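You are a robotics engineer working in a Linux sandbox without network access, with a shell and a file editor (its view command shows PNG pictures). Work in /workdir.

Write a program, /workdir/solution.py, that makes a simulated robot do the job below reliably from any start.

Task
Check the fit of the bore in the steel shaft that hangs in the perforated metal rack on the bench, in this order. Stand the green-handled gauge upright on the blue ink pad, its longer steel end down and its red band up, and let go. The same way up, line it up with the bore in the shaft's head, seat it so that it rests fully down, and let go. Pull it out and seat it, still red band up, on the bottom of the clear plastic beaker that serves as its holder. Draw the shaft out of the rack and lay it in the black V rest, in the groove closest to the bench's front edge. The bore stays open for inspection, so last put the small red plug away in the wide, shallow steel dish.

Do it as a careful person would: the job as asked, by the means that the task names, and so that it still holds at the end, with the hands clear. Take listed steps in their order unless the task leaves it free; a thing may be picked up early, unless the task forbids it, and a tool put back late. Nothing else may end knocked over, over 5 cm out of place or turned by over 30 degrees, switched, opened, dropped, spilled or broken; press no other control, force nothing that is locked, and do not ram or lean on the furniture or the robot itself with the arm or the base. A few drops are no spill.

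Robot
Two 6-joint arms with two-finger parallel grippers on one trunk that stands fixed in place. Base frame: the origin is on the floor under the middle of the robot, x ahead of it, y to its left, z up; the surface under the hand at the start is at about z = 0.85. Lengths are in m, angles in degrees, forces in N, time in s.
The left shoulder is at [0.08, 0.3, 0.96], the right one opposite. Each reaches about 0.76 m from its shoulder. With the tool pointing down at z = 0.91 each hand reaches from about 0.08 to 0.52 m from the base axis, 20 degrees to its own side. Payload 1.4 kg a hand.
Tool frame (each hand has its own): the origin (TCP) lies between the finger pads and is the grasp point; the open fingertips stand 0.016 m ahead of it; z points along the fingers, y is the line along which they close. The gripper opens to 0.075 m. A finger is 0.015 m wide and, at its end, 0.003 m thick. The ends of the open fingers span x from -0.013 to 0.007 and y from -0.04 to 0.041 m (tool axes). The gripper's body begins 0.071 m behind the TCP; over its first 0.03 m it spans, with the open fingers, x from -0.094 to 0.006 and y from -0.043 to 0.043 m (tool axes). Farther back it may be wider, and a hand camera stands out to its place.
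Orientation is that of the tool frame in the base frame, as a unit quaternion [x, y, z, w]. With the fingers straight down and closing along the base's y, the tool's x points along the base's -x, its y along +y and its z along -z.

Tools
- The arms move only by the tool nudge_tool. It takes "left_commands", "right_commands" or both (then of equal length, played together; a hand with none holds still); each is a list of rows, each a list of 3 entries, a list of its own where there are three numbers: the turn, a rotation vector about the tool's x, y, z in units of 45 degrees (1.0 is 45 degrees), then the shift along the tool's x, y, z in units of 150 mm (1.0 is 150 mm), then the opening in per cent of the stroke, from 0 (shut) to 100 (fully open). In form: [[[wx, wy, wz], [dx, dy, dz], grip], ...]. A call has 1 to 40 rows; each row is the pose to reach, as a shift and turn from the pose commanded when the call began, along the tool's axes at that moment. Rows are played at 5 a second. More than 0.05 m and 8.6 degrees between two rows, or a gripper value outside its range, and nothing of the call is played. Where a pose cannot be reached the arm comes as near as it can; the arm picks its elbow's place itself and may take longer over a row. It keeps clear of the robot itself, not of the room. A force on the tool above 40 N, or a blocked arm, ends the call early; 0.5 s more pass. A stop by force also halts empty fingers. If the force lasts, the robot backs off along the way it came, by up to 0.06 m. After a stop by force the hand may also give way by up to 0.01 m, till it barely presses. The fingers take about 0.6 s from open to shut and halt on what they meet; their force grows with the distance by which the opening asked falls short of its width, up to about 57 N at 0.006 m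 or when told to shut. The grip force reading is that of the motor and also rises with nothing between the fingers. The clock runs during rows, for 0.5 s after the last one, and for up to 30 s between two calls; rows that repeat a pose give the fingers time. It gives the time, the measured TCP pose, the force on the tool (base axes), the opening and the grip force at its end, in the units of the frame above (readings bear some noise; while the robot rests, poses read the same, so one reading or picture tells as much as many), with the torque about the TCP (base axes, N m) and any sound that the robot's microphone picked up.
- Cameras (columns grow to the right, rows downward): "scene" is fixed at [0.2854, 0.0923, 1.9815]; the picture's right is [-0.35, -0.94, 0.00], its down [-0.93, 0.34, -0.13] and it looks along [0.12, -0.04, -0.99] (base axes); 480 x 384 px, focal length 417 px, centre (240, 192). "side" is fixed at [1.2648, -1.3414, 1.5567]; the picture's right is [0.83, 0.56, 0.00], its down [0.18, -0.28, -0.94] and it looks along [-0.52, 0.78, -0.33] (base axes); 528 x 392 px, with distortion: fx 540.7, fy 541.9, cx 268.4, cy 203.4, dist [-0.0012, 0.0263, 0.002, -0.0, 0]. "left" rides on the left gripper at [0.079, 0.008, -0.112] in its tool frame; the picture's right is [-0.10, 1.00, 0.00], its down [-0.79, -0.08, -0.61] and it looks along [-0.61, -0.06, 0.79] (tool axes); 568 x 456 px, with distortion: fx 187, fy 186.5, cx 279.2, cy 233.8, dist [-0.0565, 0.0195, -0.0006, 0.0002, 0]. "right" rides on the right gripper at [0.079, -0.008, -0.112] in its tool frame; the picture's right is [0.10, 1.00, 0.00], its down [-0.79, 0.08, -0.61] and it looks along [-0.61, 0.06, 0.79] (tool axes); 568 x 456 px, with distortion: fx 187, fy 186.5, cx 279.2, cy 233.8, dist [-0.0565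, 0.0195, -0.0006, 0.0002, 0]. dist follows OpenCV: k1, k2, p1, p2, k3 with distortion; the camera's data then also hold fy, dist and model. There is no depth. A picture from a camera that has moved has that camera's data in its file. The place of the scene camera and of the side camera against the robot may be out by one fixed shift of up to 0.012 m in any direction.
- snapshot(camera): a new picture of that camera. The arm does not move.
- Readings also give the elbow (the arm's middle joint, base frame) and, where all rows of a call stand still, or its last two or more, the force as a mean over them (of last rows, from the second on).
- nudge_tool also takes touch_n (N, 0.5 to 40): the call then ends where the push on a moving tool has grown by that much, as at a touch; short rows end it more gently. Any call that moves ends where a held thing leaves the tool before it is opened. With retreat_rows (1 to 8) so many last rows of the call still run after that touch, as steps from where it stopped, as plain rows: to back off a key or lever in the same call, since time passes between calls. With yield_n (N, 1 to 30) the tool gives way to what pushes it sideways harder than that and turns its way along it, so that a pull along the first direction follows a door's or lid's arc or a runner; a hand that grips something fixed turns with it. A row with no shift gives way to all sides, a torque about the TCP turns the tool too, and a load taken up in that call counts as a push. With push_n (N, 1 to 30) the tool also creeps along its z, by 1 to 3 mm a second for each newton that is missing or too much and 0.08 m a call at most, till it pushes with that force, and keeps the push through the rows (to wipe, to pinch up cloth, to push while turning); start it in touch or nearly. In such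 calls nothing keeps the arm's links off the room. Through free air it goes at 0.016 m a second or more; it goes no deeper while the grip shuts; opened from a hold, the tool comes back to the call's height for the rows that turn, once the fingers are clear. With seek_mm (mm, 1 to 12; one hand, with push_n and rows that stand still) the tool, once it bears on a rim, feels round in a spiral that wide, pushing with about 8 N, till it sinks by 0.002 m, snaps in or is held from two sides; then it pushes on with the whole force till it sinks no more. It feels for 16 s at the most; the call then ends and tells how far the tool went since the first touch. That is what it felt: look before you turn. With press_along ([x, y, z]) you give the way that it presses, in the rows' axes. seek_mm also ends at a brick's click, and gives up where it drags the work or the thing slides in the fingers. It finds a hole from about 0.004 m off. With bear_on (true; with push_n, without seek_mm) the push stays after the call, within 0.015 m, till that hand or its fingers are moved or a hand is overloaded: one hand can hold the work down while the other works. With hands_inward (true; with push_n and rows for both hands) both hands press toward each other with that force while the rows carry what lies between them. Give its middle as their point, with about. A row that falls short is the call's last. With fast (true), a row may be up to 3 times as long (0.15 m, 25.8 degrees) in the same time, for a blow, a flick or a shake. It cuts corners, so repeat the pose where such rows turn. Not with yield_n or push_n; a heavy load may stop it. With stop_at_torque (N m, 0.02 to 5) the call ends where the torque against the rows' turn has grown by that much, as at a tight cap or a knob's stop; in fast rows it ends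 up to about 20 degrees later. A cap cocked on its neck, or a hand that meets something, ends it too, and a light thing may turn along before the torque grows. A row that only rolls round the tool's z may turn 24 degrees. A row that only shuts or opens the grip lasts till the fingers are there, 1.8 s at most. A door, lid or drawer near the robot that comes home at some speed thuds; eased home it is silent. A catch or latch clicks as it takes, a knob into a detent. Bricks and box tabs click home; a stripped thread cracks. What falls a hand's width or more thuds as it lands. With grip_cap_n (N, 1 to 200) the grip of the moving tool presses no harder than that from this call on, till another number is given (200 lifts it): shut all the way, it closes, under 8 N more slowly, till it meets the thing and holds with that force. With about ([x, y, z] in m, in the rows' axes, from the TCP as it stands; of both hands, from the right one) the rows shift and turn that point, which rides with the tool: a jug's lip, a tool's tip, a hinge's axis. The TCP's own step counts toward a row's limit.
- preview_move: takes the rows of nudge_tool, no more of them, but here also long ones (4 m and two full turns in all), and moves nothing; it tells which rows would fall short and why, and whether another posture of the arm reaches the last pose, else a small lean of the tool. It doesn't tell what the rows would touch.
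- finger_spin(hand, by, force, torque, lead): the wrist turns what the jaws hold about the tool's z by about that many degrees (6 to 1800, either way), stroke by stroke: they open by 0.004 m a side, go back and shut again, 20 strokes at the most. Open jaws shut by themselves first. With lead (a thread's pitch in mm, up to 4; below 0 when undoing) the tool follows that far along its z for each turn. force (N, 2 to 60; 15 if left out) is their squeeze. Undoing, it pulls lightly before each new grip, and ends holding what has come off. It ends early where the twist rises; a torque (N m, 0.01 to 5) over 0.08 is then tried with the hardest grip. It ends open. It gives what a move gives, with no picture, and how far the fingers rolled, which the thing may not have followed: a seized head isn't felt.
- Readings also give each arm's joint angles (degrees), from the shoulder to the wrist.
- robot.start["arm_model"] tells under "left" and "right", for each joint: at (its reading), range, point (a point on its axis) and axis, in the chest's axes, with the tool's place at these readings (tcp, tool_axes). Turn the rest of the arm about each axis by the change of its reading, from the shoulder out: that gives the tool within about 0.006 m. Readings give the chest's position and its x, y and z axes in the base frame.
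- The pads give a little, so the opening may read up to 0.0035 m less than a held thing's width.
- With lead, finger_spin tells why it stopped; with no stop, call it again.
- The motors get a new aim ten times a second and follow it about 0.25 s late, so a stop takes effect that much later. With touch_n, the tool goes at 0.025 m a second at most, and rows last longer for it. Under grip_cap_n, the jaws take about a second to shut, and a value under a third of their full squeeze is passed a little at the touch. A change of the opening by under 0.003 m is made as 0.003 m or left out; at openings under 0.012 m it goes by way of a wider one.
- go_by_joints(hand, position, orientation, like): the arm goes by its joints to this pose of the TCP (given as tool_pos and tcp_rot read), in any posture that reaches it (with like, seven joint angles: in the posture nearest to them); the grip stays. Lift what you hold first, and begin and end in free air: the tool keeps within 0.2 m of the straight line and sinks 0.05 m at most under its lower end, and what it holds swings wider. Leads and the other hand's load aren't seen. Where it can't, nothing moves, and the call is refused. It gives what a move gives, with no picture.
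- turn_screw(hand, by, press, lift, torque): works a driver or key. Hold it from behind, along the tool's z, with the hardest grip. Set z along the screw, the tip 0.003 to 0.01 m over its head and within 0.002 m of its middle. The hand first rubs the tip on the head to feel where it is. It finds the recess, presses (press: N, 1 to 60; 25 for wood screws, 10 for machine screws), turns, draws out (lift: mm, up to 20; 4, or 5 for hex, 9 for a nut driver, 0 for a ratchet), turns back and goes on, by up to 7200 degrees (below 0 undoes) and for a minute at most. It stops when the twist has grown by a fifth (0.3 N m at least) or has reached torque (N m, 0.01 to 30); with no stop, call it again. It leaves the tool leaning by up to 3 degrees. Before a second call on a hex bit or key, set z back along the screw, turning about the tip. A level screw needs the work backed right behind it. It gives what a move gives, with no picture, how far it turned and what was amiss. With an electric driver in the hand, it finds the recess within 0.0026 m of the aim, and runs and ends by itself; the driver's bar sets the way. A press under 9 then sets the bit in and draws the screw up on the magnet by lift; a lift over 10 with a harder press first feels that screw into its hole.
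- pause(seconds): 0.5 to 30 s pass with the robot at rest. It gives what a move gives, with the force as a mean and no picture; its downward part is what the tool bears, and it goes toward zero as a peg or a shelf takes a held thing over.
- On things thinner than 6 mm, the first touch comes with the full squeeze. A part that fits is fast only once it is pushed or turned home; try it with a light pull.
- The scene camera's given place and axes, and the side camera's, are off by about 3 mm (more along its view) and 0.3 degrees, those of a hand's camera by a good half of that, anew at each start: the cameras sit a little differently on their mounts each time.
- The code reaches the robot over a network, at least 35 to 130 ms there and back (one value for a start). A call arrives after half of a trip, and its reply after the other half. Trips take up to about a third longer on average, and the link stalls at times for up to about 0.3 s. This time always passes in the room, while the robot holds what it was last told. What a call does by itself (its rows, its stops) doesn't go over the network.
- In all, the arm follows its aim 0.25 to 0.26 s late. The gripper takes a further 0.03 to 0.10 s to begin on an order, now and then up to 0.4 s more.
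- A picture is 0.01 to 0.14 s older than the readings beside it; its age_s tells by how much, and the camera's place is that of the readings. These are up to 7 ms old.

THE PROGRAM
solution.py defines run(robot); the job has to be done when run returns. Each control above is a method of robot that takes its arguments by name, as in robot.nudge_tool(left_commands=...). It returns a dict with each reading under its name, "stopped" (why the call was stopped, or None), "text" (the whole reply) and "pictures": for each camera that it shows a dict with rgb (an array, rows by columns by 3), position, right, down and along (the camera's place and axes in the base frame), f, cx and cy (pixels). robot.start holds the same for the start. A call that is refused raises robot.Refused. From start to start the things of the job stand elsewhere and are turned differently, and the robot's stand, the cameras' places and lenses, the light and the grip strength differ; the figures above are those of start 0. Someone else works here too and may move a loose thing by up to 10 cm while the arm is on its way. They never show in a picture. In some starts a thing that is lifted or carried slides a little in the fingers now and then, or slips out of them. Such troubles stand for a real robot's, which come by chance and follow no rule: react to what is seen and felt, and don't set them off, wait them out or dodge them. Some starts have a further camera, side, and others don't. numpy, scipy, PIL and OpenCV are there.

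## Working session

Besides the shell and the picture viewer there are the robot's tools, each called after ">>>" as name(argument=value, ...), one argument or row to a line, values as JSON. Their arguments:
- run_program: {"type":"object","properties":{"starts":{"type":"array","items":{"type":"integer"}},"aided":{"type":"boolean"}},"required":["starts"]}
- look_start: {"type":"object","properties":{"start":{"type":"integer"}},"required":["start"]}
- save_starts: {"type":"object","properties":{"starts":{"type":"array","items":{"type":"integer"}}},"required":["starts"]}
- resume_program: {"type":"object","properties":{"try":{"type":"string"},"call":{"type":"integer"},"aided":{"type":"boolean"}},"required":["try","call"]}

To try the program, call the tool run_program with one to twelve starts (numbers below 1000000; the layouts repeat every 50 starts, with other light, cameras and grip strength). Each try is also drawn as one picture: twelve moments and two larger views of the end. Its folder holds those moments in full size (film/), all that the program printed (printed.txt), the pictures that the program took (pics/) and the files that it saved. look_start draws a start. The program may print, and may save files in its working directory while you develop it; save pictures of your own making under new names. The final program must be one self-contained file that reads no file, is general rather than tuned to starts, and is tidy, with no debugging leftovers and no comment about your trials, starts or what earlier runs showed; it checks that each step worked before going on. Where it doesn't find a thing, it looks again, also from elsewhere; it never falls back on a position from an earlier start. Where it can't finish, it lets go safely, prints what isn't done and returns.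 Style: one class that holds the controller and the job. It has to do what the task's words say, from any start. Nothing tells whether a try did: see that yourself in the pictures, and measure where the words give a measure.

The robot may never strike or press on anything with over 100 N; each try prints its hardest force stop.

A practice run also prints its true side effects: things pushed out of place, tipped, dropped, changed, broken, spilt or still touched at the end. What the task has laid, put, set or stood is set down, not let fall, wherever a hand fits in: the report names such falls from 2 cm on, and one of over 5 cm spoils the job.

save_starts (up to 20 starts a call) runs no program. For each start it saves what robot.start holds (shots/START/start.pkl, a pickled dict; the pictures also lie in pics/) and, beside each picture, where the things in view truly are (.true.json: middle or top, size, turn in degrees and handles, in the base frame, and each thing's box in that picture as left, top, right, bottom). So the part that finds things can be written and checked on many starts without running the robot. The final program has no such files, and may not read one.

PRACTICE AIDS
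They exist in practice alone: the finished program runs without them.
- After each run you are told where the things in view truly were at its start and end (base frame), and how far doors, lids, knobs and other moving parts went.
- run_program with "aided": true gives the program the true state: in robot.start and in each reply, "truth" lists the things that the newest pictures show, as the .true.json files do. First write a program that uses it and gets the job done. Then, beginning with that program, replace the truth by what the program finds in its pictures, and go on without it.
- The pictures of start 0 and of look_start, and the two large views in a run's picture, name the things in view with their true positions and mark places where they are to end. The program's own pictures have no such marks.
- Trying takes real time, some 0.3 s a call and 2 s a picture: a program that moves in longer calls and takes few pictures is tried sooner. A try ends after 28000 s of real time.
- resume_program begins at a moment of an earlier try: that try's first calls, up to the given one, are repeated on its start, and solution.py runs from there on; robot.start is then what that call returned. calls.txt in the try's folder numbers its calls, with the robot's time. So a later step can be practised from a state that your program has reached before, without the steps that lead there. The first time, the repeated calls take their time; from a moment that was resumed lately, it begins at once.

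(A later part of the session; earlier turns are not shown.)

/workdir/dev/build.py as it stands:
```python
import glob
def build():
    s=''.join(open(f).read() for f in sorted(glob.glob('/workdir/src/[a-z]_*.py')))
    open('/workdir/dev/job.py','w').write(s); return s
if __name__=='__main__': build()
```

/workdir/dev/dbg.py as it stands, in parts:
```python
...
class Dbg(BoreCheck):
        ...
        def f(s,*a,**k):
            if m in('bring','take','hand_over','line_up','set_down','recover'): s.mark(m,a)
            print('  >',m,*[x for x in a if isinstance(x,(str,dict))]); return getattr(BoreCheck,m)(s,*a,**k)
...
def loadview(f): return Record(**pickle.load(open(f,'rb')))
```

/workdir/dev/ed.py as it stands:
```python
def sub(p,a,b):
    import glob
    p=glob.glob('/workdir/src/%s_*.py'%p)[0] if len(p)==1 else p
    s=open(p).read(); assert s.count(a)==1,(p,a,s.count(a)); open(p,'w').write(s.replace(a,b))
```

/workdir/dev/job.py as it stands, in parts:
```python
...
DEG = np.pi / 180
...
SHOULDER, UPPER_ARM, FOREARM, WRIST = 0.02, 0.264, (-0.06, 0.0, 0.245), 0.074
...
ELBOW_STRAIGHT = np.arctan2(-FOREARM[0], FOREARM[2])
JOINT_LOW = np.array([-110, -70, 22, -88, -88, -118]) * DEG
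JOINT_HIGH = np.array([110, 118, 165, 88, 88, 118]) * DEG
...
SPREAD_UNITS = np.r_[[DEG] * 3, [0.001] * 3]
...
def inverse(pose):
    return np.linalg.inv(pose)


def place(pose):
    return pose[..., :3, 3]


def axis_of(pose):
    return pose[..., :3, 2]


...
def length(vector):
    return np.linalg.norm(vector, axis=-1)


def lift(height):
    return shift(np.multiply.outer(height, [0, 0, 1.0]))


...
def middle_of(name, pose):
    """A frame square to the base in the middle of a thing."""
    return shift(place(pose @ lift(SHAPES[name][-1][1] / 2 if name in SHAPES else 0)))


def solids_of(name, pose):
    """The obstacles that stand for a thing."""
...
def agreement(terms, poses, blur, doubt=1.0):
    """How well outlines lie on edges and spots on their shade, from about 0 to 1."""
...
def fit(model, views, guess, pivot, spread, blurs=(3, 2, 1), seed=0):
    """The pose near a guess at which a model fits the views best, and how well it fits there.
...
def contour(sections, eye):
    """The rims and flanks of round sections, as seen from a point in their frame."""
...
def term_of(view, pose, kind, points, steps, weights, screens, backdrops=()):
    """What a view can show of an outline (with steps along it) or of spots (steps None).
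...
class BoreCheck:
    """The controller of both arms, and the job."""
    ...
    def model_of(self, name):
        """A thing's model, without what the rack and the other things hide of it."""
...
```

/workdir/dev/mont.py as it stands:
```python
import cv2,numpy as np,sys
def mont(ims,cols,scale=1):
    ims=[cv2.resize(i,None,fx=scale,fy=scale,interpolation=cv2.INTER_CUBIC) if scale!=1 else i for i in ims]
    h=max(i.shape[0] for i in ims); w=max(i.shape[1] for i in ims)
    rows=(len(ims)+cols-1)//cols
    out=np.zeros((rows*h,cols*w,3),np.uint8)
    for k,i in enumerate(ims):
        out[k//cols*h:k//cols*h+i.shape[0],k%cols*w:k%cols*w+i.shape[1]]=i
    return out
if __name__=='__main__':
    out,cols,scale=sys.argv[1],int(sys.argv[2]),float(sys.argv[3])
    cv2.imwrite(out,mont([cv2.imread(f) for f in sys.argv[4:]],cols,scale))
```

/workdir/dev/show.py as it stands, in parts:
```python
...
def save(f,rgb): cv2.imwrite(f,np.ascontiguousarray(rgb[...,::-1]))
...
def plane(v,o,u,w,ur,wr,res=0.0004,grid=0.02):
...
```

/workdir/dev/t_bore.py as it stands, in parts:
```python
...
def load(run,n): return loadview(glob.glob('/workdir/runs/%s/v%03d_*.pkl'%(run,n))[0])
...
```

```bash
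cd /workdir/dev; export OMP_NUM_THREADS=1; python tshow.py 4 031_start5/034:shaft,036:shaft 031_start0/$(ls ../runs/031_start0/t*shaft* | sed 's/.*\/t\([0-9]*\)_.*/\1:shaft/' | tail -3 | paste -sd,); grep -a "track shaft\|locate shaft" ../runs/031_start0/log.txt ../runs/031_start3/log.txt | sed 's/  */ /g; s/.*runs//' | cut -c1-150
```

```text
/031_start0/log.txt: locate shaft True [658. 86. 858.] err [ 0.4 -0.6 0. ] tilt 0.0 true 0 rack q [0.34 0.16] n 2 6s
/031_start0/log.txt: track shaft [15] False q 0.00 moved [0. 0. 0.] [0. 0.] err [ 0.4 -0.6 0. ] tilt 0.0 true 0
/031_start0/log.txt: track shaft [16] True q 0.44 moved [0.9 0.4 2.1] [0.02 0. ] err [ 1.3 -0.3 2.1] tilt 0.0 true 0
/031_start0/log.txt: track shaft [17] True q 0.45 moved [6.6 1.3 0.9] [-0.01 0.01] err [7. 0.7 0.9] tilt 0.0 true 0
/031_start0/log.txt: track shaft [26] True q 0.42 moved [-3.8 4.9 0.3] [-0. -0.] err [-3.4 4.2 0.3] tilt 0.0 true 0
/031_start0/log.txt: track shaft [27] True q 0.26 moved [ 3.3 -2.4 -8. ] [ 1.96 -0.3 ] err [ 1.6 0.1 -1.1] tilt 2.0 true 1
/031_start0/log.txt: track shaft [28, 29] True q 0.25 moved [-0.4 0.1 -0.3] [-0. 0.] err [-1.1 2.8 1.9] tilt 90.1 true 91
/031_start0/log.txt: track shaft [30, 31] True q 0.28 moved [-1.7 -1. 0.8] [ 0. -0.] err [-1.3 0.7 1.3] tilt 90.0 true 90
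/031_start0/log.txt: locate shaft False q [0.16 0.16 0.16 0.16] n 10 10s
/031_start0/log.txt: locate shaft False q [0.22 0.2 0.19 0.18] n 10 12s
/031_start0/log.txt: locate shaft False q [0.18 0.17 0.15 0.15] n 10 9s
/031_start3/log.txt: locate shaft True [656. -13. 858.] err [0.8 0.6 0. ] tilt 0.0 true 0 rack q [0.34 0.16] n 2 3s
/031_start3/log.txt: track shaft [14] True q 0.46 moved [-0.9 -2.2 3.5] [-0. -0.01] err [-0.1 -1.6 3.5] tilt 0.0 true 0
/031_start3/log.txt: track shaft [15] True q 0.46 moved [-1.5 -0.8 3.1] [-0. -0.] err [-0.7 -0.2 3.1] tilt 0.0 true 0
/031_start3/log.txt: track shaft [16] True q 0.44 moved [-0.3 1.6 0.7] [-0.01 -0.01] err [0.4 2.2 0.7] tilt 0.0 true 0
/031_start3/log.txt: track shaft [28] True q 0.36 moved [1.4 4.2 1.5] [0. 0.] err [2.2 4.7 1.5] tilt 0.0 true 0
/031_start3/log.txt: track shaft [29] True q 0.30 moved [-5.5 -1.5 -9. ] [-2.5 1.26] err [ 0.7 -0. -1.8] tilt 2.5 true 0
/031_start3/log.txt: track shaft [30, 31] True q 0.27 moved [-0.5 -1.1 -2.3] [ 0. -0.] err [-0.3 0.7 3.3] tilt 90.2 true 87
/031_start3/log.txt: track shaft [32, 33] True q 0.28 moved [-3.3 3. 1. ] [-0. 0.] err [-0.9 3.4 1.5] tilt 90.0 true 90
/031_start3/log.txt: locate shaft False q [0.21 0.17 0.13 0.12] n 10 11s
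/031_start3/log.txt: locate shaft False q [0.19 0.18 0.18 0.17] n 10 12s
/031_start3/log.txt: locate shaft False q [0.19 0.19 0.17 0.16] n 10 9s
```

View /workdir/v/a.png

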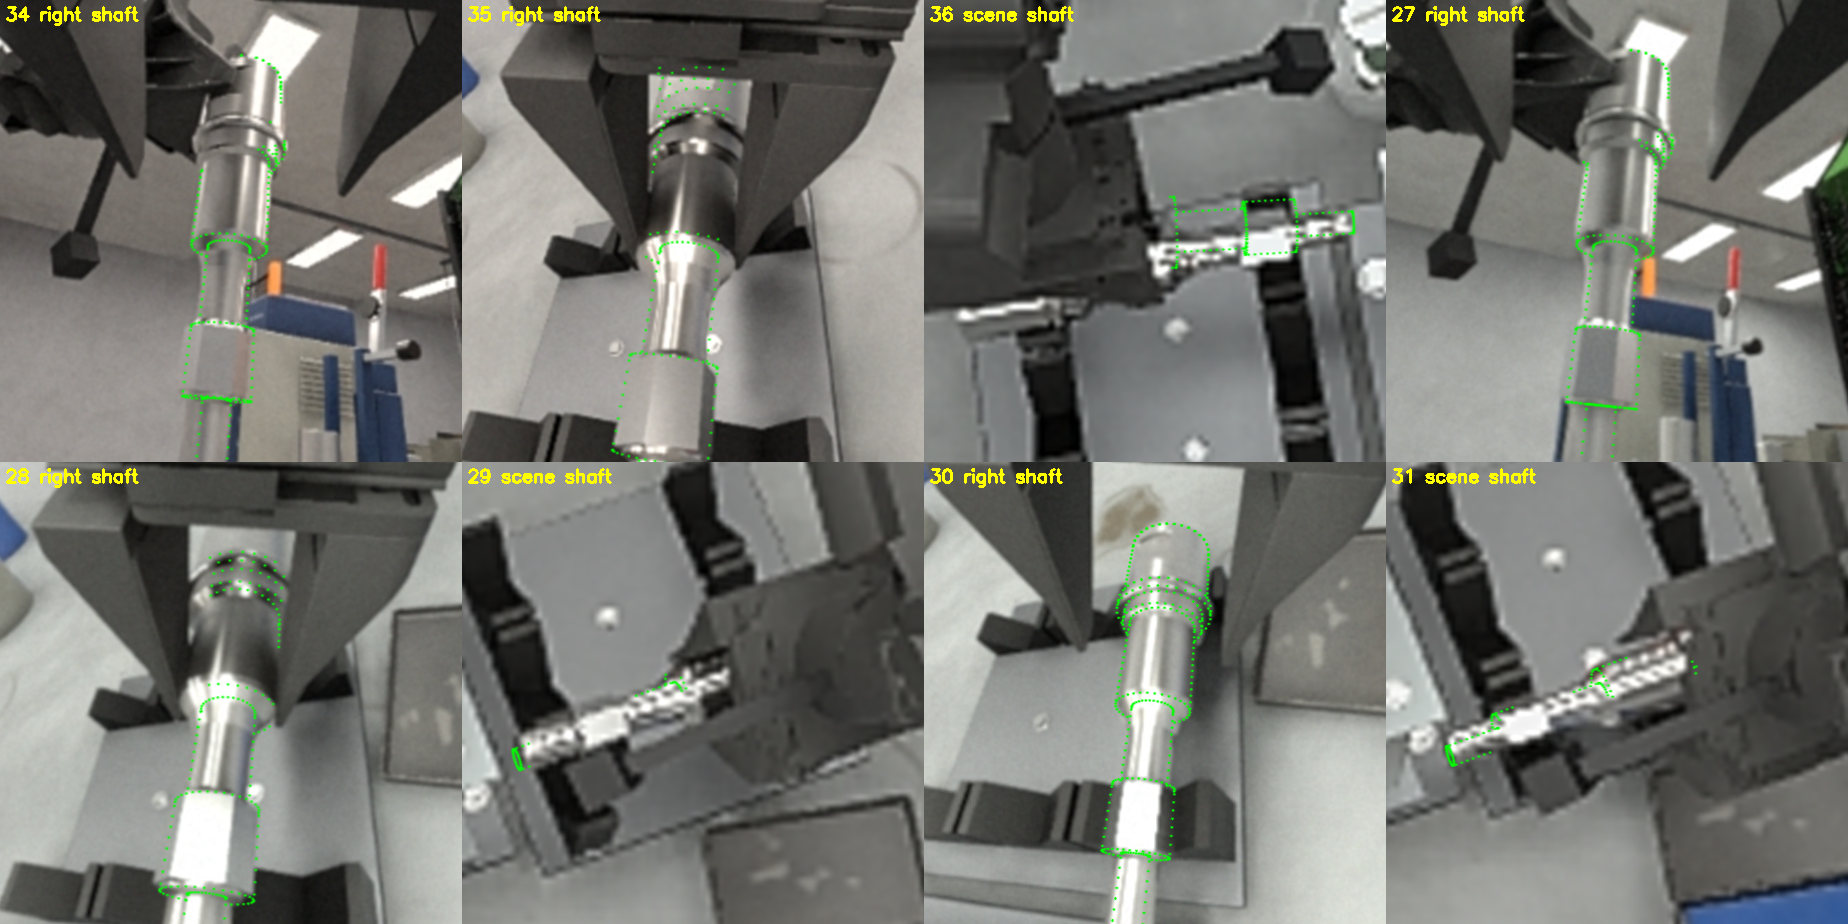

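```bash
cd /workdir/dev; export OMP_NUM_THREADS=1; cat > t_prof.py <<'EOF'
from show import *
import glob
ims=[]
for run,n,t in [('031_start0',30,31),('031_start0',27,27),('031_start5',34,34),('031_start3',32,33),('031_start3',29,29)]:
    name,ns,p0,p1,things=pickle.load(open('/workdir/runs/%s/t%03d_shaft.pkl'%(run,t),'rb'))
    v=loadview(glob.glob('/workdir/runs/%s/v%03d_*.pkl'%(run,n))[0])
    ax=axis_of(p1); side=np.cross(ax,place(v.pose)-place(p1)); side/=length(side)
    im=plane(v,place(p1),ax,side,(-0.01,0.19),(-0.03,0.03),res=0.00013,grid=0.01)
    ims.append(im)
save('/workdir/v/a.png',np.vstack(ims[:3]))
EOF
python t_prof.py
```

```text
(no output)
```

View /workdir/v/a.png

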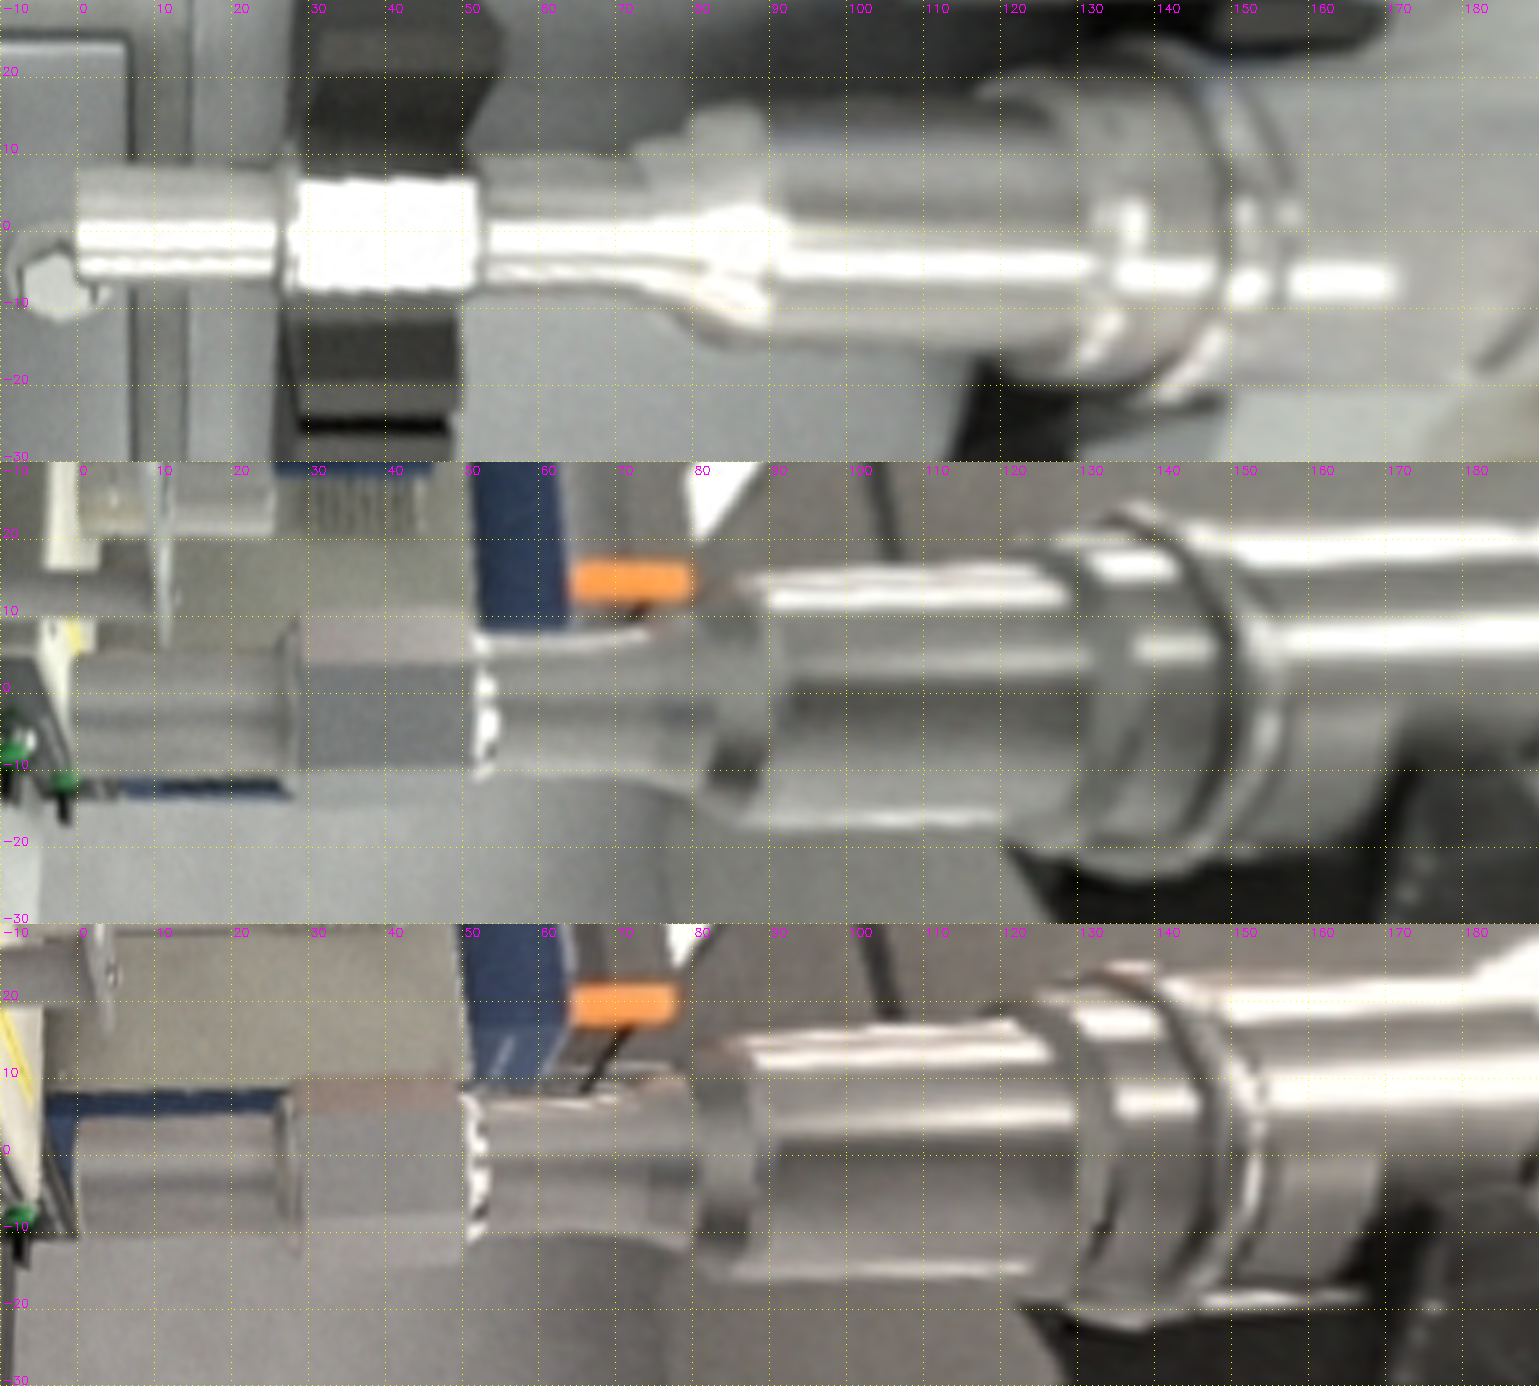

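```bash
cd /workdir/dev; export OMP_NUM_THREADS=1; sed -n '/def truth/,/^$/p' cam.py; python - <<'EOF'
from show import *
import glob
v=loadview(glob.glob('/workdir/runs/031_start0/v030_*.pkl')[0])
for k,x in v.T.items(): print(k,x)
print(sorted(f.split('/')[-1] for f in glob.glob('/workdir/runs/031_start0/v0[3-5]*')))
EOF
```

```text
def truth(things):
    T={}
    for t in things:
        n=t['name']+('_top' if 'top' in t else '')
        if n.startswith('shaft bore'): n='bore'
        t=dict(t); t['c']=np.array(t.get('centre',t.get('top'))); T[n]=t
    return T
def save(f,rgb): cv2.imwrite(f,np.ascontiguousarray(rgb[...,::-1]))
green plug gauge {'name': 'green plug gauge', 'centre': [0.372, -0.043, 0.922], 'size': [0.028, 0.027, 0.137], 'yaw': 38.0, 'tilt': 0, 'foot_top_z': [0.854, 0.991], 'c': array([ 0.372, -0.043,  0.922])}
ink pad_top {'name': 'ink pad', 'top': [0.459, -0.286, 0.864], 'size': [0.096, 0.058], 'yaw': -101.0, 'c': array([ 0.459, -0.286,  0.864])}
bore {'name': 'shaft bore at A4', 'top': [0.61, -0.296, 0.888], 'size': [0.028, 0.028], 'yaw': 178.0, 'c': array([ 0.61 , -0.296,  0.888])}
beaker_top {'name': 'beaker', 'top': [0.373, -0.048, 0.854], 'size': [0.041, 0.041], 'yaw': -59.0, 'c': array([ 0.373, -0.048,  0.854])}
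steel shaft {'name': 'steel shaft', 'centre': [0.61, -0.245, 0.888], 'size': [0.047, 0.047, 0.18], 'yaw': 180.0, 'tilt': 90, 'foot_top_z': [0.86, 0.916], 'c': array([ 0.61 , -0.245,  0.888])}
black V rest front groove_top {'name': 'black V rest front groove', 'top': [0.61, -0.25, 0.868], 'size': [0.19, 0.05], 'yaw': -90.0, 'c': array([ 0.61 , -0.25 ,  0.868])}
red bore plug {'name': 'red bore plug', 'centre': [0.457, 0.109, 0.867], 'size': [0.034, 0.034, 0.034], 'yaw': 150.0, 'tilt': 0, 'foot_top_z': [0.85, 0.884], 'c': array([0.457, 0.109, 0.867])}
steel parts dish {'name': 'steel parts dish', 'centre': [0.42, 0.237, 0.871], 'size': [0.15, 0.146, 0.042], 'yaw': 101.0, 'tilt': 0, 'foot_top_z': [0.85, 0.892], 'c': array([0.42 , 0.237, 0.871])}
ink pad {'name': 'ink pad', 'centre': [0.495, -0.293, 0.858], 'size': [0.11, 0.144, 0.016], 'yaw': -101.0, 'tilt': 0, 'foot_top_z': [0.85, 0.866], 'c': array([ 0.495, -0.293,  0.858])}
right bench drawer {'name': 'right bench drawer', 'centre': [0.483, -0.379, 0.74], 'handles': [[0.304, -0.38, 0.75]], 'moves': 'slides', 'axis': [-1.0, 0.0, 0.0], 'now': 0.0, 'shut_open': [0.0, 0.34], 'c': array([ 0.483, -0.379,  0.74 ])}
plastic beaker {'name': 'plastic beaker', 'centre': [0.373, -0.048, 0.892], 'size': [0.068, 0.066, 0.085], 'yaw': -59.0, 'tilt': 0, 'foot_top_z': [0.85, 0.935], 'c': array([ 0.373, -0.048,  0.892])}
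left bench drawer {'name': 'left bench drawer', 'centre': [0.483, 0.52, 0.74], 'handles': [[0.304, 0.52, 0.75]], 'moves': 'slides', 'axis': [-1.0, 0.0, 0.0], 'now': 0.0, 'shut_open': [0.0, 0.34], 'c': array([0.483, 0.52 , 0.74 ])}
leak tester start button {'name': 'leak tester start button', 'centre': [0.61, 0.578, 0.886], 'handles': [[0.606, 0.578, 0.886]], 'moves': 'slides', 'axis': [1.0, 0.0, 0.0], 'now': -0.0, 'shut_open': [0.0, 0.004], 'c': array([0.61 , 0.578, 0.886])}
leak tester power switch {'name': 'leak tester power switch', 'centre': [0.607, 0.627, 0.879], 'handles': [[0.602, 0.627, 0.879]], 'moves': 'turns', 'axis': [1.0, 0.0, 0.0], 'pivot': [0.619, 0.627, 0.879], 'now': 0.0, 'shut_open': [0.0, 90.0], 'c': array([0.607, 0.627, 0.879])}
route card {'name': 'route card', 'centre': [0.66, -0.6, 0.85], 'size': [0.127, 0.076, 0.0], 'yaw': -86.0, 'tilt': 0, 'foot_top_z': [0.85, 0.85], 'c': array([ 0.66, -0.6 ,  0.85])}
clamp wedge bolt {'name': 'clamp wedge bolt', 'centre': [0.82, 0.44, 1.138], 'handles': [[0.82, 0.407, 1.138]], 'moves': 'slides', 'axis': [0.0, 1.0, 0.0], 'now': 0.0, 'shut_open': [0.0, 0.072], 'c': array([0.82 , 0.44 , 1.138])}
red sealing clamp {'name': 'red sealing clamp', 'centre': [0.891, 0.55, 1.232], 'handles': [[0.908, 0.55, 1.313]], 'moves': 'turns', 'axis': [0.0, 1.0, 0.0], 'pivot': [0.875, 0.55, 1.126], 'now': 100.0, 'shut_open': [0.0, 100.0], 'c': array([0.891, 0.55 , 1.232])}
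inspection stamp {'name': 'inspection stamp', 'centre': [0.905, -0.205, 0.887], 'size': [0.042, 0.028, 0.074], 'yaw': -90.0, 'tilt': 0, 'foot_top_z': [0.85, 0.924], 'c': array([ 0.905, -0.205,  0.887])}
wire brush {'name': 'wire brush', 'centre': [1.01, 0.15, 0.87], 'size': [0.266, 0.03, 0.04], 'yaw': -87.0, 'tilt': 0, 'foot_top_z': [0.85, 0.89], 'handles': [[1.006, 0.226, 0.883]], 'c': array([1.01, 0.15, 0.87])}
black jar lid {'name': 'black jar lid', 'centre': [0.97, -0.28, 0.934], 'size': [0.065, 0.064, 0.015], 'yaw': -90.0, 'tilt': 0, 'foot_top_z': [0.926, 0.941], 'c': array([ 0.97 , -0.28 ,  0.934])}
rust oil jar {'name': 'rust oil jar', 'centre': [0.97, -0.28, 0.894], 'size': [0.076, 0.076, 0.088], 'yaw': -90.0, 'tilt': 0, 'foot_top_z': [0.85, 0.938], 'c': array([ 0.97 , -0.28 ,  0.894])}
['v030_right.pkl', 'v031_scene.pkl', 'v032_left.pkl', 'v033_left.pkl', 'v034_scene.pkl', 'v035_left.pkl', 'v036_scene.pkl', 'v037_scene.pkl', 'v038_left.pkl', 'v039_left.pkl', 'v040_left.pkl', 'v041_left.pkl', 'v042_right.pkl', 'v043_right.pkl', 'v044_right.pkl', 'v045_scene.pkl', 'v046_left.pkl', 'v047_left.pkl', 'v048_left.pkl', 'v049_left.pkl', 'v050_right.pkl', 'v051_right.pkl', 'v052_right.pkl', 'v053_scene.pkl', 'v054_left.pkl', 'v055_left.pkl', 'v056_left.pkl', 'v057_left.pkl', 'v058_right.pkl', 'v059_right.pkl']
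```

```bash
cd /workdir/dev; export OMP_NUM_THREADS=1; cat > t_prof2.py <<'EOF'
from show import *
import glob
from multiprocessing import Pool
CASES=[('031_start0',n) for n in (16,17,26,27,28,30)]+[('031_start3',n) for n in (14,15,16,28,29,30,32)]+[('031_start5',n) for n in (33,34,35)]+[('031_start12',n) for n in (15,16,18,19)]
def load(run,n):
    v=loadview(glob.glob('/workdir/runs/%s/v%03d_*.pkl'%(run,n))[0])
    f=glob.glob('/workdir/runs/%s/t%03d_shaft.pkl'%(run,n))+glob.glob('/workdir/runs/%s/t%03d_shaft.pkl'%(run,n+1))
    name,ns,p0,p1,things=pickle.load(open(f[0],'rb'))
    if (run,n)==('031_start5',35): p1=v.things['shaft']
    class R: start=v.read
    J=BoreCheck(R); J.holes=v.holes; J.things=things
    return v,J,p1
NEW=[(0.0,0.027,0.008,0.008),(0.028,0.051,0.012,0.012),(0.051,0.071,0.009,0.009),(0.071,0.079,0.009,0.0115),(0.079,0.084,0.0115,0.0158),(0.084,0.123,0.0158,0.0158),(0.124,0.132,0.0195,0.0195),(0.132,0.137,0.0235,0.0235),(0.137,0.177,0.0215,0.0215),(0.177,0.1795,0.0215,0.0195)]
def one(a):
    v,J,p=load(*a); out=[]
    for sh in (OLD,NEW):
        SHAPES['shaft']=sh; OUTLINES['shaft']['all']=range(len(sh))
        up=p[2,2]>0.999
        P,q=job._fit(J.model_of('shaft'),[v],p,middle_of('shaft',p),np.multiply((0,0,0,4,4,3) if up else (1.5,1.5,1.5,4,4,4),SPREAD_UNITS)) if hasattr(job,'_fit') else fit(J.model_of('shaft'),[v],p,middle_of('shaft',p),np.multiply((0,0,0,4,4,3) if up else (1.5,1.5,1.5,4,4,4),SPREAD_UNITS))
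        out.append(q)
    # per part
    parts=[]
    eye=place(inverse(P)@v.pose); own=solids_of('shaft',P); scr=[box((v.holes[:,0].min()-0.0557,v.holes[:,1].min()-0.0596,0),v.holes.max(0)+RACK_MARGIN)]
    res={}
    for k,sec in enumerate(NEW):
        pts,st=contour([sec],eye); isring=np.abs(st[:,2])<1e-9
        for nm,m in (('b',isring&(pts[:,2]<sec[0]+1e-6)),('t',isring&(pts[:,2]>sec[1]-1e-6)),('f',~isring)):
            if not m.any(): continue
            row=[]
            for d in np.arange(-3,3.1,0.5)*1e-3:
                x=pts[m].copy()
                if nm=='f': x[:,:2]*=(1+d/length(x[:,:2]))[:,None]
                else: x[:,2]+=d
                if d==-3e-3: t0=term_of(v,P,'all',pts[m],st[m],1,scr+own); keep=[i for i,y in enumerate(pts[m]) if len(t0.points) and np.abs(t0.points-y).sum(1).min()<1e-9]
                if not keep: break
                t=Record(**{**vars(t0),'points':x[keep]}); w=t.weights.sum()
                row.append(agreement([t],P[None],0.6,1e-6)[0]*w)
            if row: res[k,nm]=(np.array(row),w)
    return a,out,res,P
OLD=list(SHAPES['shaft'])
if __name__=='__main__':
    with Pool(4) as p: R=p.map(one,CASES)
    print(' '.join('%s:%d %.2f>%.2f |'%(a[0][9:],a[1],*o) for a,o,_,_ in R))
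    for k in range(len(NEW)):
        for nm in 'btf':
            r=[x[2][k,nm] for x in R if (k,nm) in x[2]]
            if r: w=sum(b for a,b in r); print(k,nm,NEW[k],'w%4.0f'%w,(100*sum(a for a,b in r)/w).round().astype(int))
EOF
nproc; time python t_prof2.py
```

```text
1
0:16 0.44>0.44 | 0:17 0.45>0.45 | 0:26 0.42>0.42 | 0:27 0.27>0.23 | 0:28 0.28>0.25 | 0:30 0.30>0.21 | 3:14 0.46>0.46 | 3:15 0.46>0.46 | 3:16 0.44>0.44 | 3:28 0.37>0.37 | 3:29 0.30>0.27 | 3:30 0.32>0.28 | 3:32 0.32>0.25 | 5:33 0.49>0.49 | 5:34 0.26>0.26 | 5:35 0.28>0.19 | 12:15 0.49>0.49 | 12:16 0.38>0.38 | 12:18 0.52>0.52 | 12:19 0.34>0.34 |
0 b (0.0, 0.027, 0.008, 0.008) w  79 [  2  -1   1   3   9  25  34  20   1 -23 -36 -39 -39]
0 t (0.0, 0.027, 0.008, 0.008) w  61 [-21 -10   6  11   8  15  22  17   9  11  14  12   3]
0 f (0.0, 0.027, 0.008, 0.008) w 199 [31 34 41 35 35 41 41 27 13  5  2  0 -1]
1 b (0.028, 0.051, 0.012, 0.012) w 118 [-5  0  6  5  7 12 17 13  5  0 -2 -4 -6]
1 t (0.028, 0.051, 0.012, 0.012) w  78 [ 13  22  25  20  16  10   1  -7 -12 -18 -23 -27 -30]
1 f (0.028, 0.051, 0.012, 0.012) w 143 [20 22 22 20 21 28 39 41 30 15  6  2  1]
2 t (0.051, 0.071, 0.009, 0.009) w  57 [-24 -24 -23 -23 -21 -20 -18 -16 -14 -14 -16 -19 -24]
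2 f (0.051, 0.071, 0.009, 0.009) w  92 [37 41 40 35 36 44 50 43 28 14  7  4  2]
3 b (0.071, 0.079, 0.009, 0.0115) w  59 [-24 -24 -24 -23 -21 -20 -18 -16 -14 -14 -16 -20 -24]
3 t (0.071, 0.079, 0.009, 0.0115) w  68 [-28 -24 -19 -13  -7  -4  -3  -7 -13 -20 -25 -29 -29]
4 b (0.079, 0.084, 0.0115, 0.0158) w  69 [-26 -22 -17 -11  -6  -3  -2  -6 -13 -20 -26 -29 -30]
4 t (0.079, 0.084, 0.0115, 0.0158) w  80 [-18  -9   0  10  20  28  31  29  24  20  15   8   1]
5 b (0.084, 0.123, 0.0158, 0.0158) w  80 [-18  -9   0  10  20  28  31  29  24  20  15   8   1]
5 t (0.084, 0.123, 0.0158, 0.0158) w  65 [14 15 14 11  8  4  3  2  1  1  1  1  1]
5 f (0.084, 0.123, 0.0158, 0.0158) w  92 [33 36 41 47 50 51 48 43 37 30 25 19 14]
6 b (0.124, 0.132, 0.0195, 0.0195) w  78 [ 1  3  5  8 11 14 16 16 16 14 12 12 11]
6 t (0.124, 0.132, 0.0195, 0.0195) w  61 [16 17 19 22 26 29 30 29 26 23 20 18 18]
6 f (0.124, 0.132, 0.0195, 0.0195) w  10 [ 5  8 13 20 29 37 44 48 44 38 31 24 19]
7 b (0.132, 0.137, 0.0235, 0.0235) w 214 [41 43 44 45 45 44 41 38 34 30 27 27 29]
7 t (0.132, 0.137, 0.0235, 0.0235) w 263 [29 28 30 33 38 43 43 39 34 30 26 23 19]
7 f (0.132, 0.137, 0.0235, 0.0235) w  25 [15 15 17 20 27 38 45 36 23 14 11  9  8]
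8 b (0.137, 0.177, 0.0215, 0.0215) w 160 [37 42 46 43 38 34 33 31 30 31 34 34 29]
8 t (0.137, 0.177, 0.0215, 0.0215) w 225 [ 8 11 15 23 32 39 40 32 21 15 16 20 24]
8 f (0.137, 0.177, 0.0215, 0.0215) w 260 [21 24 24 25 33 47 52 40 25 15  9  5  3]
9 b (0.177, 0.1795, 0.0215, 0.0195) w 225 [ 8 11 15 23 32 39 40 32 21 15 16 20 24]
9 t (0.177, 0.1795, 0.0215, 0.0195) w 273 [20 15 15 19 27 36 41 37 33 29 26 22 19]
real	0m5.621s
user	0m9.521s
sys	0m0.705s
```

```bash
cd /workdir/dev; export OMP_NUM_THREADS=1; grep -a "track gauge\|locate gauge" ../runs/031_start0/log.txt ../runs/031_start3/log.txt ../runs/031_start5/log.txt | sed 's/  */ /g; s/.*runs.031_//; s/.log.txt//' | cut -c1-120 | awk '{print}' | grep -v "^start5.*\[1[0-9]" | tail -44; python tshow.py 4 031_start0/023:gauge,025:gauge 031_start5/030:gauge,032:gauge
```

```text
start0: locate gauge True [523. 34. 864.] err [-0.2 0.2 0.7] tilt 90.0 true 90 bench q [0.44 0.33 0.15 0.15] n 4 4s
start0: track gauge [9] True q 0.52 moved [-0.2 3.8 -1.3] [-0.04 -0. ] err [-0.4 4. -0.6] tilt 90.0 true 90
start0: track gauge [10, 11] True q 0.42 moved [-2.9 0.2 -1.5] [-0. -0.] err [-2.9 -2. -0.6] tilt 0.5 true 2
start0: track gauge [12, 13] True q 0.38 moved [ 5.8 -1.3 -5. ] [0. 0.] err [-1. -3.2 -4.5] tilt 0.0 true 0
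start0: track gauge [14] True q 0.56 moved [ 1.3 -3.9 4.8] [0. 0.] err [ 0.3 -7. 5.3] tilt 0.0 true 0
start0: track gauge [16, 17] True q 0.45 moved [-5.9 -2.1 -1.9] [-0. -0.] err [ 0.2 -0.6 -0.5] tilt 0.3 true 1
start0: track gauge [18, 19] True q 0.55 moved [5.7 0.2 1.3] [-0. -0.] err [ 6.1 -0.4 1.8] tilt 0.0 true 0
start0: track gauge [20] True q 0.69 moved [-1.2 -2.9 -0.7] [ 0. -0.] err [ 4.9 -3.3 -0.2] tilt 0.0 true 0
start0: track gauge [21, 22] True q 0.55 moved [-1.7 2. 1.2] [0. 0.] err [ 2.8 -4.4 5.6] tilt 0.1 true 1
start0: track gauge [24, 25] True q 0.32 moved [ 1.1 -0.6 1.3] [0. 0.] err [ 1.6 -3.7 1.8] tilt 0.0 true 0
start0: locate gauge True [381. -39. 854.] err [ 1.2 -0.6 0.5] tilt 0.0 true 0 beaker q [0.33 0.33 0.33 0.33] n 26 15s
start0: locate gauge True [381. -38. 854.] err [1.9 0.7 0.5] tilt 0.0 true 0 beaker q [0.33 0.33 0.33 0.31] n 26 14s
start0: locate gauge True [380. -39. 854.] err [0.5 0. 0.5] tilt 0.0 true 0 beaker q [0.4 0.4 0.4 0.38] n 26 13s
start3: locate gauge True [520. -67. 864.] err [-0.2 -0.9 0.7] tilt 90.0 true 90 bench q [0.43 0.43 0.43 0.29] n 4 4s
start3: track gauge [8] True q 0.49 moved [ 0.1 3. -1.4] [0.5 0. ] err [-0.1 1.5 -0.7] tilt 90.0 true 90
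start3: track gauge [9, 10] True q 0.42 moved [-0.7 -0.1 -3.3] [-0. 0.] err [-0. 1.2 0.1] tilt 0.8 true 1
start3: track gauge [11, 12] True q 0.44 moved [ 2. 1.1 -0.3] [ 0. -0.] err [1.1 2.8 0.2] tilt 0.0 true 0
start3: track gauge [13] True q 0.54 moved [-1. -2.7 -2.1] [0. 0.] err [ 0.1 0.1 -1.6] tilt 0.0 true 0
start3: track gauge [14, 15, 16] True q 0.41 moved [-2.7 0.8 -2.2] [-0. 0.] err [ 0.1 1. -0.8] tilt 0.5 true 1
start3: track gauge [17, 18] True q 0.36 moved [3.2 4.4 2.1] [0. 0.] err [3.9 5. 2.6] tilt 0.0 true 0
start3: track gauge [19] True q 0.64 moved [-0.1 -7.1 1.4] [0. 0.] err [ 3.8 -2.1 1.9] tilt 0.0 true 0
start3: track gauge [20, 21] True q 0.47 moved [4.3 5.2 0.6] [0. 0.] err [5.2 1. 7.5] tilt 0.5 true 1
start3: track gauge [22, 23] True q 0.52 moved [0.1 0.2 0.7] [-0. -0.] err [5.9 0.6 8.8] tilt 0.2 true 1
start3: track gauge [25, 26] False q 0.25 moved [0. 0. 0.] [0. 0.] err [5.7 2.7 0.5] tilt 0.0 true 0
start3: track gauge [27] True q 0.44 moved [-3.1 -7.9 0.9] [ 0. -0.] err [ 2.6 -5.1 1.4] tilt 0.0 true 0
start3: locate gauge True [ 349. -229. 854.] err [1.4 0.3 0.5] tilt 0.0 true 0 beaker q [0.34 0.34 0.34 0.3 ] n 26 13s
start3: locate gauge True [ 350. -229. 854.] err [2.2 0.6 0.5] tilt 0.0 true 0 beaker q [0.35 0.35 0.34 0.12] n 26 13s
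start3: locate gauge True [ 350. -229. 854.] err [1.9 0.4 0.5] tilt 0.0 true 0 beaker q [0.34 0.34 0.33 0.31] n 26 12s
start5: locate gauge True [510. -64. 864.] err [-0.6 -0.8 0.7] tilt 90.0 true 90 bench q [0.47 0.46 0.46 0.32] n 4 4s
start5: track gauge [8] True q 0.44 moved [-3.9 2.8 -1.2] [0.13 0. ] err [-4.5 1.9 -0.5] tilt 90.0 true 90
start5: locate gauge True [512. -50. 864.] err [-0.2 -0.2 -0.3] tilt 90.0 true 90 bench q [0.45 0.45 0.35 0.03] n 5 3s
start5: track gauge [21] True q 0.53 moved [ 1.8 -0.6 -1. ] [0. 0.] err [ 1.2 2.3 -0.5] tilt 0.0 true 0
start5: track gauge [23, 24] True q 0.46 moved [-6. 1.3 -3.3] [ 0. -0.] err [-1.6 1.2 -0.8] tilt 0.3 true 1
start5: track gauge [25, 26] True q 0.33 moved [3.5 3.8 2.9] [ 0. -0.] err [3.5 4.1 3.4] tilt 0.0 true 0
start5: track gauge [27] True q 0.35 moved [0.8 0.1 2.9] [0. 0.] err [4.3 4.2 3.4] tilt 0.0 true 0
start5: track gauge [28, 29] True q 0.49 moved [-3.7 1.3 -1.3] [0. 0.] err [ 1.3 -3.1 1. ] tilt 0.1 true 2
start5: track gauge [30, 31] False q 0.27 moved [0. 0. 0.] [0. 0.] err [-4.5 -1.3 0.5] tilt 0.0 true 0
start5: track gauge [32] True q 0.55 moved [ 4.4 0.8 -3.1] [-0. 0.] err [-0.1 -0.5 -2.6] tilt 0.0 true 0
start5: locate gauge False q [0.26 0.25 0.24 0.22] n 26 7sTraceback (most recent call last):
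  File "/workdir/dev/tshow.py", line 21, in <module>
    run,sp=a.split('/'); ims+=tview(run,sp.split(','))
                              ~~~~~^^^^^^^^^^^^^^^^^^^
  File "/workdir/dev/tshow.py", line 6, in tview
    f=glob.glob('/workdir/runs/%s/t%03d_%s*.pkl'%(run,int(sp.split(':')[0]),(sp+':').split(':')[1]))[0]
      ~~~~~~~~~~~~~~~~~~~~~~~~~~~~~~~~~~~~~~~~~~~~~~~~~~~~~~~~~~~~~~~~~~~~~~~~~~~~~~~~~~~~~~~~~~~~~~^^^
IndexError: list index out of range
```

```bash
cd /workdir/dev; export OMP_NUM_THREADS=1; python tshow.py 4 031_start3/026:gauge,027:gauge 031_start5/031:gauge,032:gauge,027:gauge 031_start3/021:gauge
```

```text
(no output)
```

View /workdir/v/a.png

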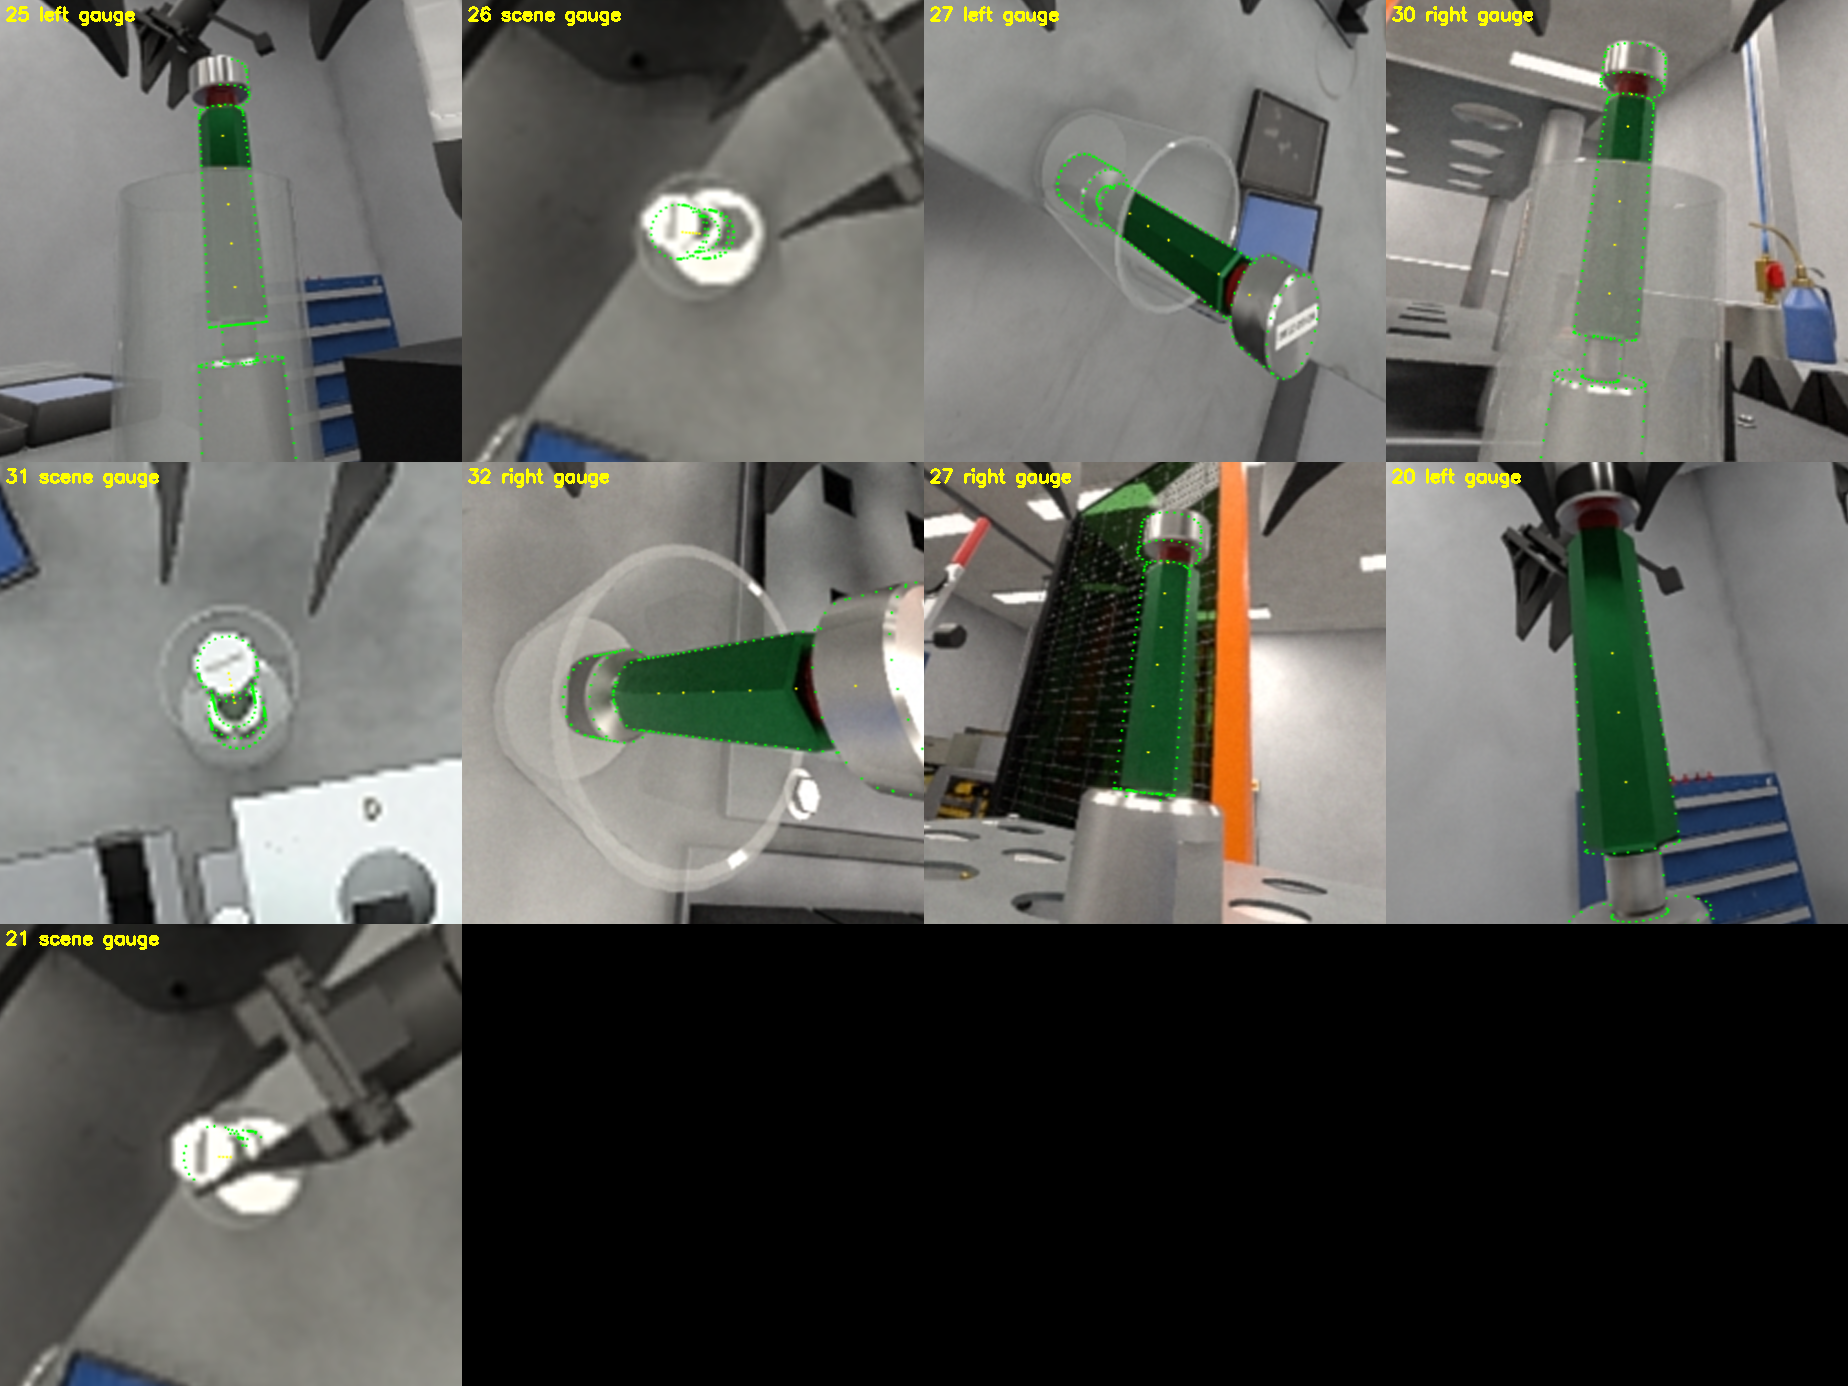

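```bash
cd /workdir/dev; export OMP_NUM_THREADS=1; python - <<'EOF'
from ed import sub
sub('a','''    bend = np.arccos(np.clip(cosine, -1, 1))
    lean = np.arctan2(out, up) - np.arctan2(fore * np.sin(bend), UPPER_ARM + fore * np.cos(bend))
    elbow = ELBOW_STRAIGHT + bend - np.sqrt(2 * np.maximum(cosine - 1, 0))
''','''    bend = np.arccos(np.clip(cosine, -1, 1)) - np.sqrt(2 * np.clip(cosine - 1, 0, 1))
    lean = np.arctan2(out, up) - np.arctan2(fore * np.sin(bend), UPPER_ARM + fore * np.cos(bend))
    elbow = ELBOW_STRAIGHT + bend
''')
sub('a','''    """Joint angles kept to their ranges; the elbow may be asked to stretch a little farther."""
    return np.clip(joints, JOINT_LOW - 6 * DEG * (np.arange(6) == 2), JOINT_HIGH)
''','''    """Joint angles kept to their ranges; an arm that can't stretch so far just stays back."""
    lowest = JOINT_LOW - 6 * DEG * (np.arange(6) == 2)
    excess = np.maximum(lowest - joints, 0)[..., 2:3]
    return np.clip(joints + excess * [0, -0.49, 1, -0.51, 0, 0], lowest, JOINT_HIGH)
''')
sub('b','''    "shaft": [(0.0, 0.027, 0.005, 0.005), (0.027, 0.050, 0.012, 0.012),
              (0.050, 0.082, 0.009, 0.009), (0.082, 0.125, 0.016, 0.016),
              (0.125, 0.132, 0.0195, 0.0195), (0.132, 0.137, 0.0235, 0.0235),
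''','''    "shaft": [(0.0, 0.027, 0.0075, 0.0075), (0.028, 0.049, 0.0122, 0.0122),
              (0.047, 0.086, 0.009, 0.009), (0.084, 0.126, 0.0157, 0.0157),
              (0.1245, 0.132, 0.0197, 0.0197), (0.132, 0.137, 0.0235, 0.0235),
''')
sub('e','''if other not in (name, "beaker", "pad", "rest"):''','''if other not in (name, "pad", "rest"):''')
EOF
python build.py; cat > t_prof3.py <<'EOF'
from t_prof2 import *
for a in CASES:
    if a[1]<27: continue
    v,J,p=load(*a); up=p[2,2]>0.999
    if up: continue
    tool=v.tools[v.camera]; out=[]
    for sp in (0,0,0,5,3,4),(1,5,1,5,2,4),(2,15,2,15,4,12):
        P,q=job.fit(J.model_of('shaft'),[v],p,tool,np.multiply(sp,SPREAD_UNITS)); out.append('%.2f %s tilt %.1f'%(q,mm(place(P@lift(.09))-place(p@lift(.09))).round(),np.arccos(P[2,2])/DEG))
    print(a,v.T['steel shaft']['tilt'],' | '.join(out))
EOF
python t_prof3.py
```

```text
('031_start0', 28) 91 0.40 [ 0. -0.  1.] tilt 90.1 | 0.41 [-0. -0.  1.] tilt 90.0 | 0.41 [-0. -0.  1.] tilt 90.0
('031_start0', 30) 90 0.32 [-1. -0. -1.] tilt 90.0 | 0.33 [-0. -0. -2.] tilt 88.8 | 0.33 [-0. -0. -2.] tilt 88.7
('031_start3', 30) 87 0.36 [ 2.  0. -2.] tilt 90.2 | 0.40 [-1. -0.  2.] tilt 87.7 | 0.40 [-1. -0.  2.] tilt 87.7
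('031_start3', 32) 90 0.33 [-0. -0. -1.] tilt 90.0 | 0.36 [ 1. -2. -2.] tilt 88.5 | 0.36 [-0. -0. -0.] tilt 89.2
('031_start5', 35) 90 0.32 [ 0. -2. -5.] tilt 89.4 | 0.33 [-0. -1. -4.] tilt 90.5 | 0.33 [ 0. -2. -5.] tilt 88.8
```

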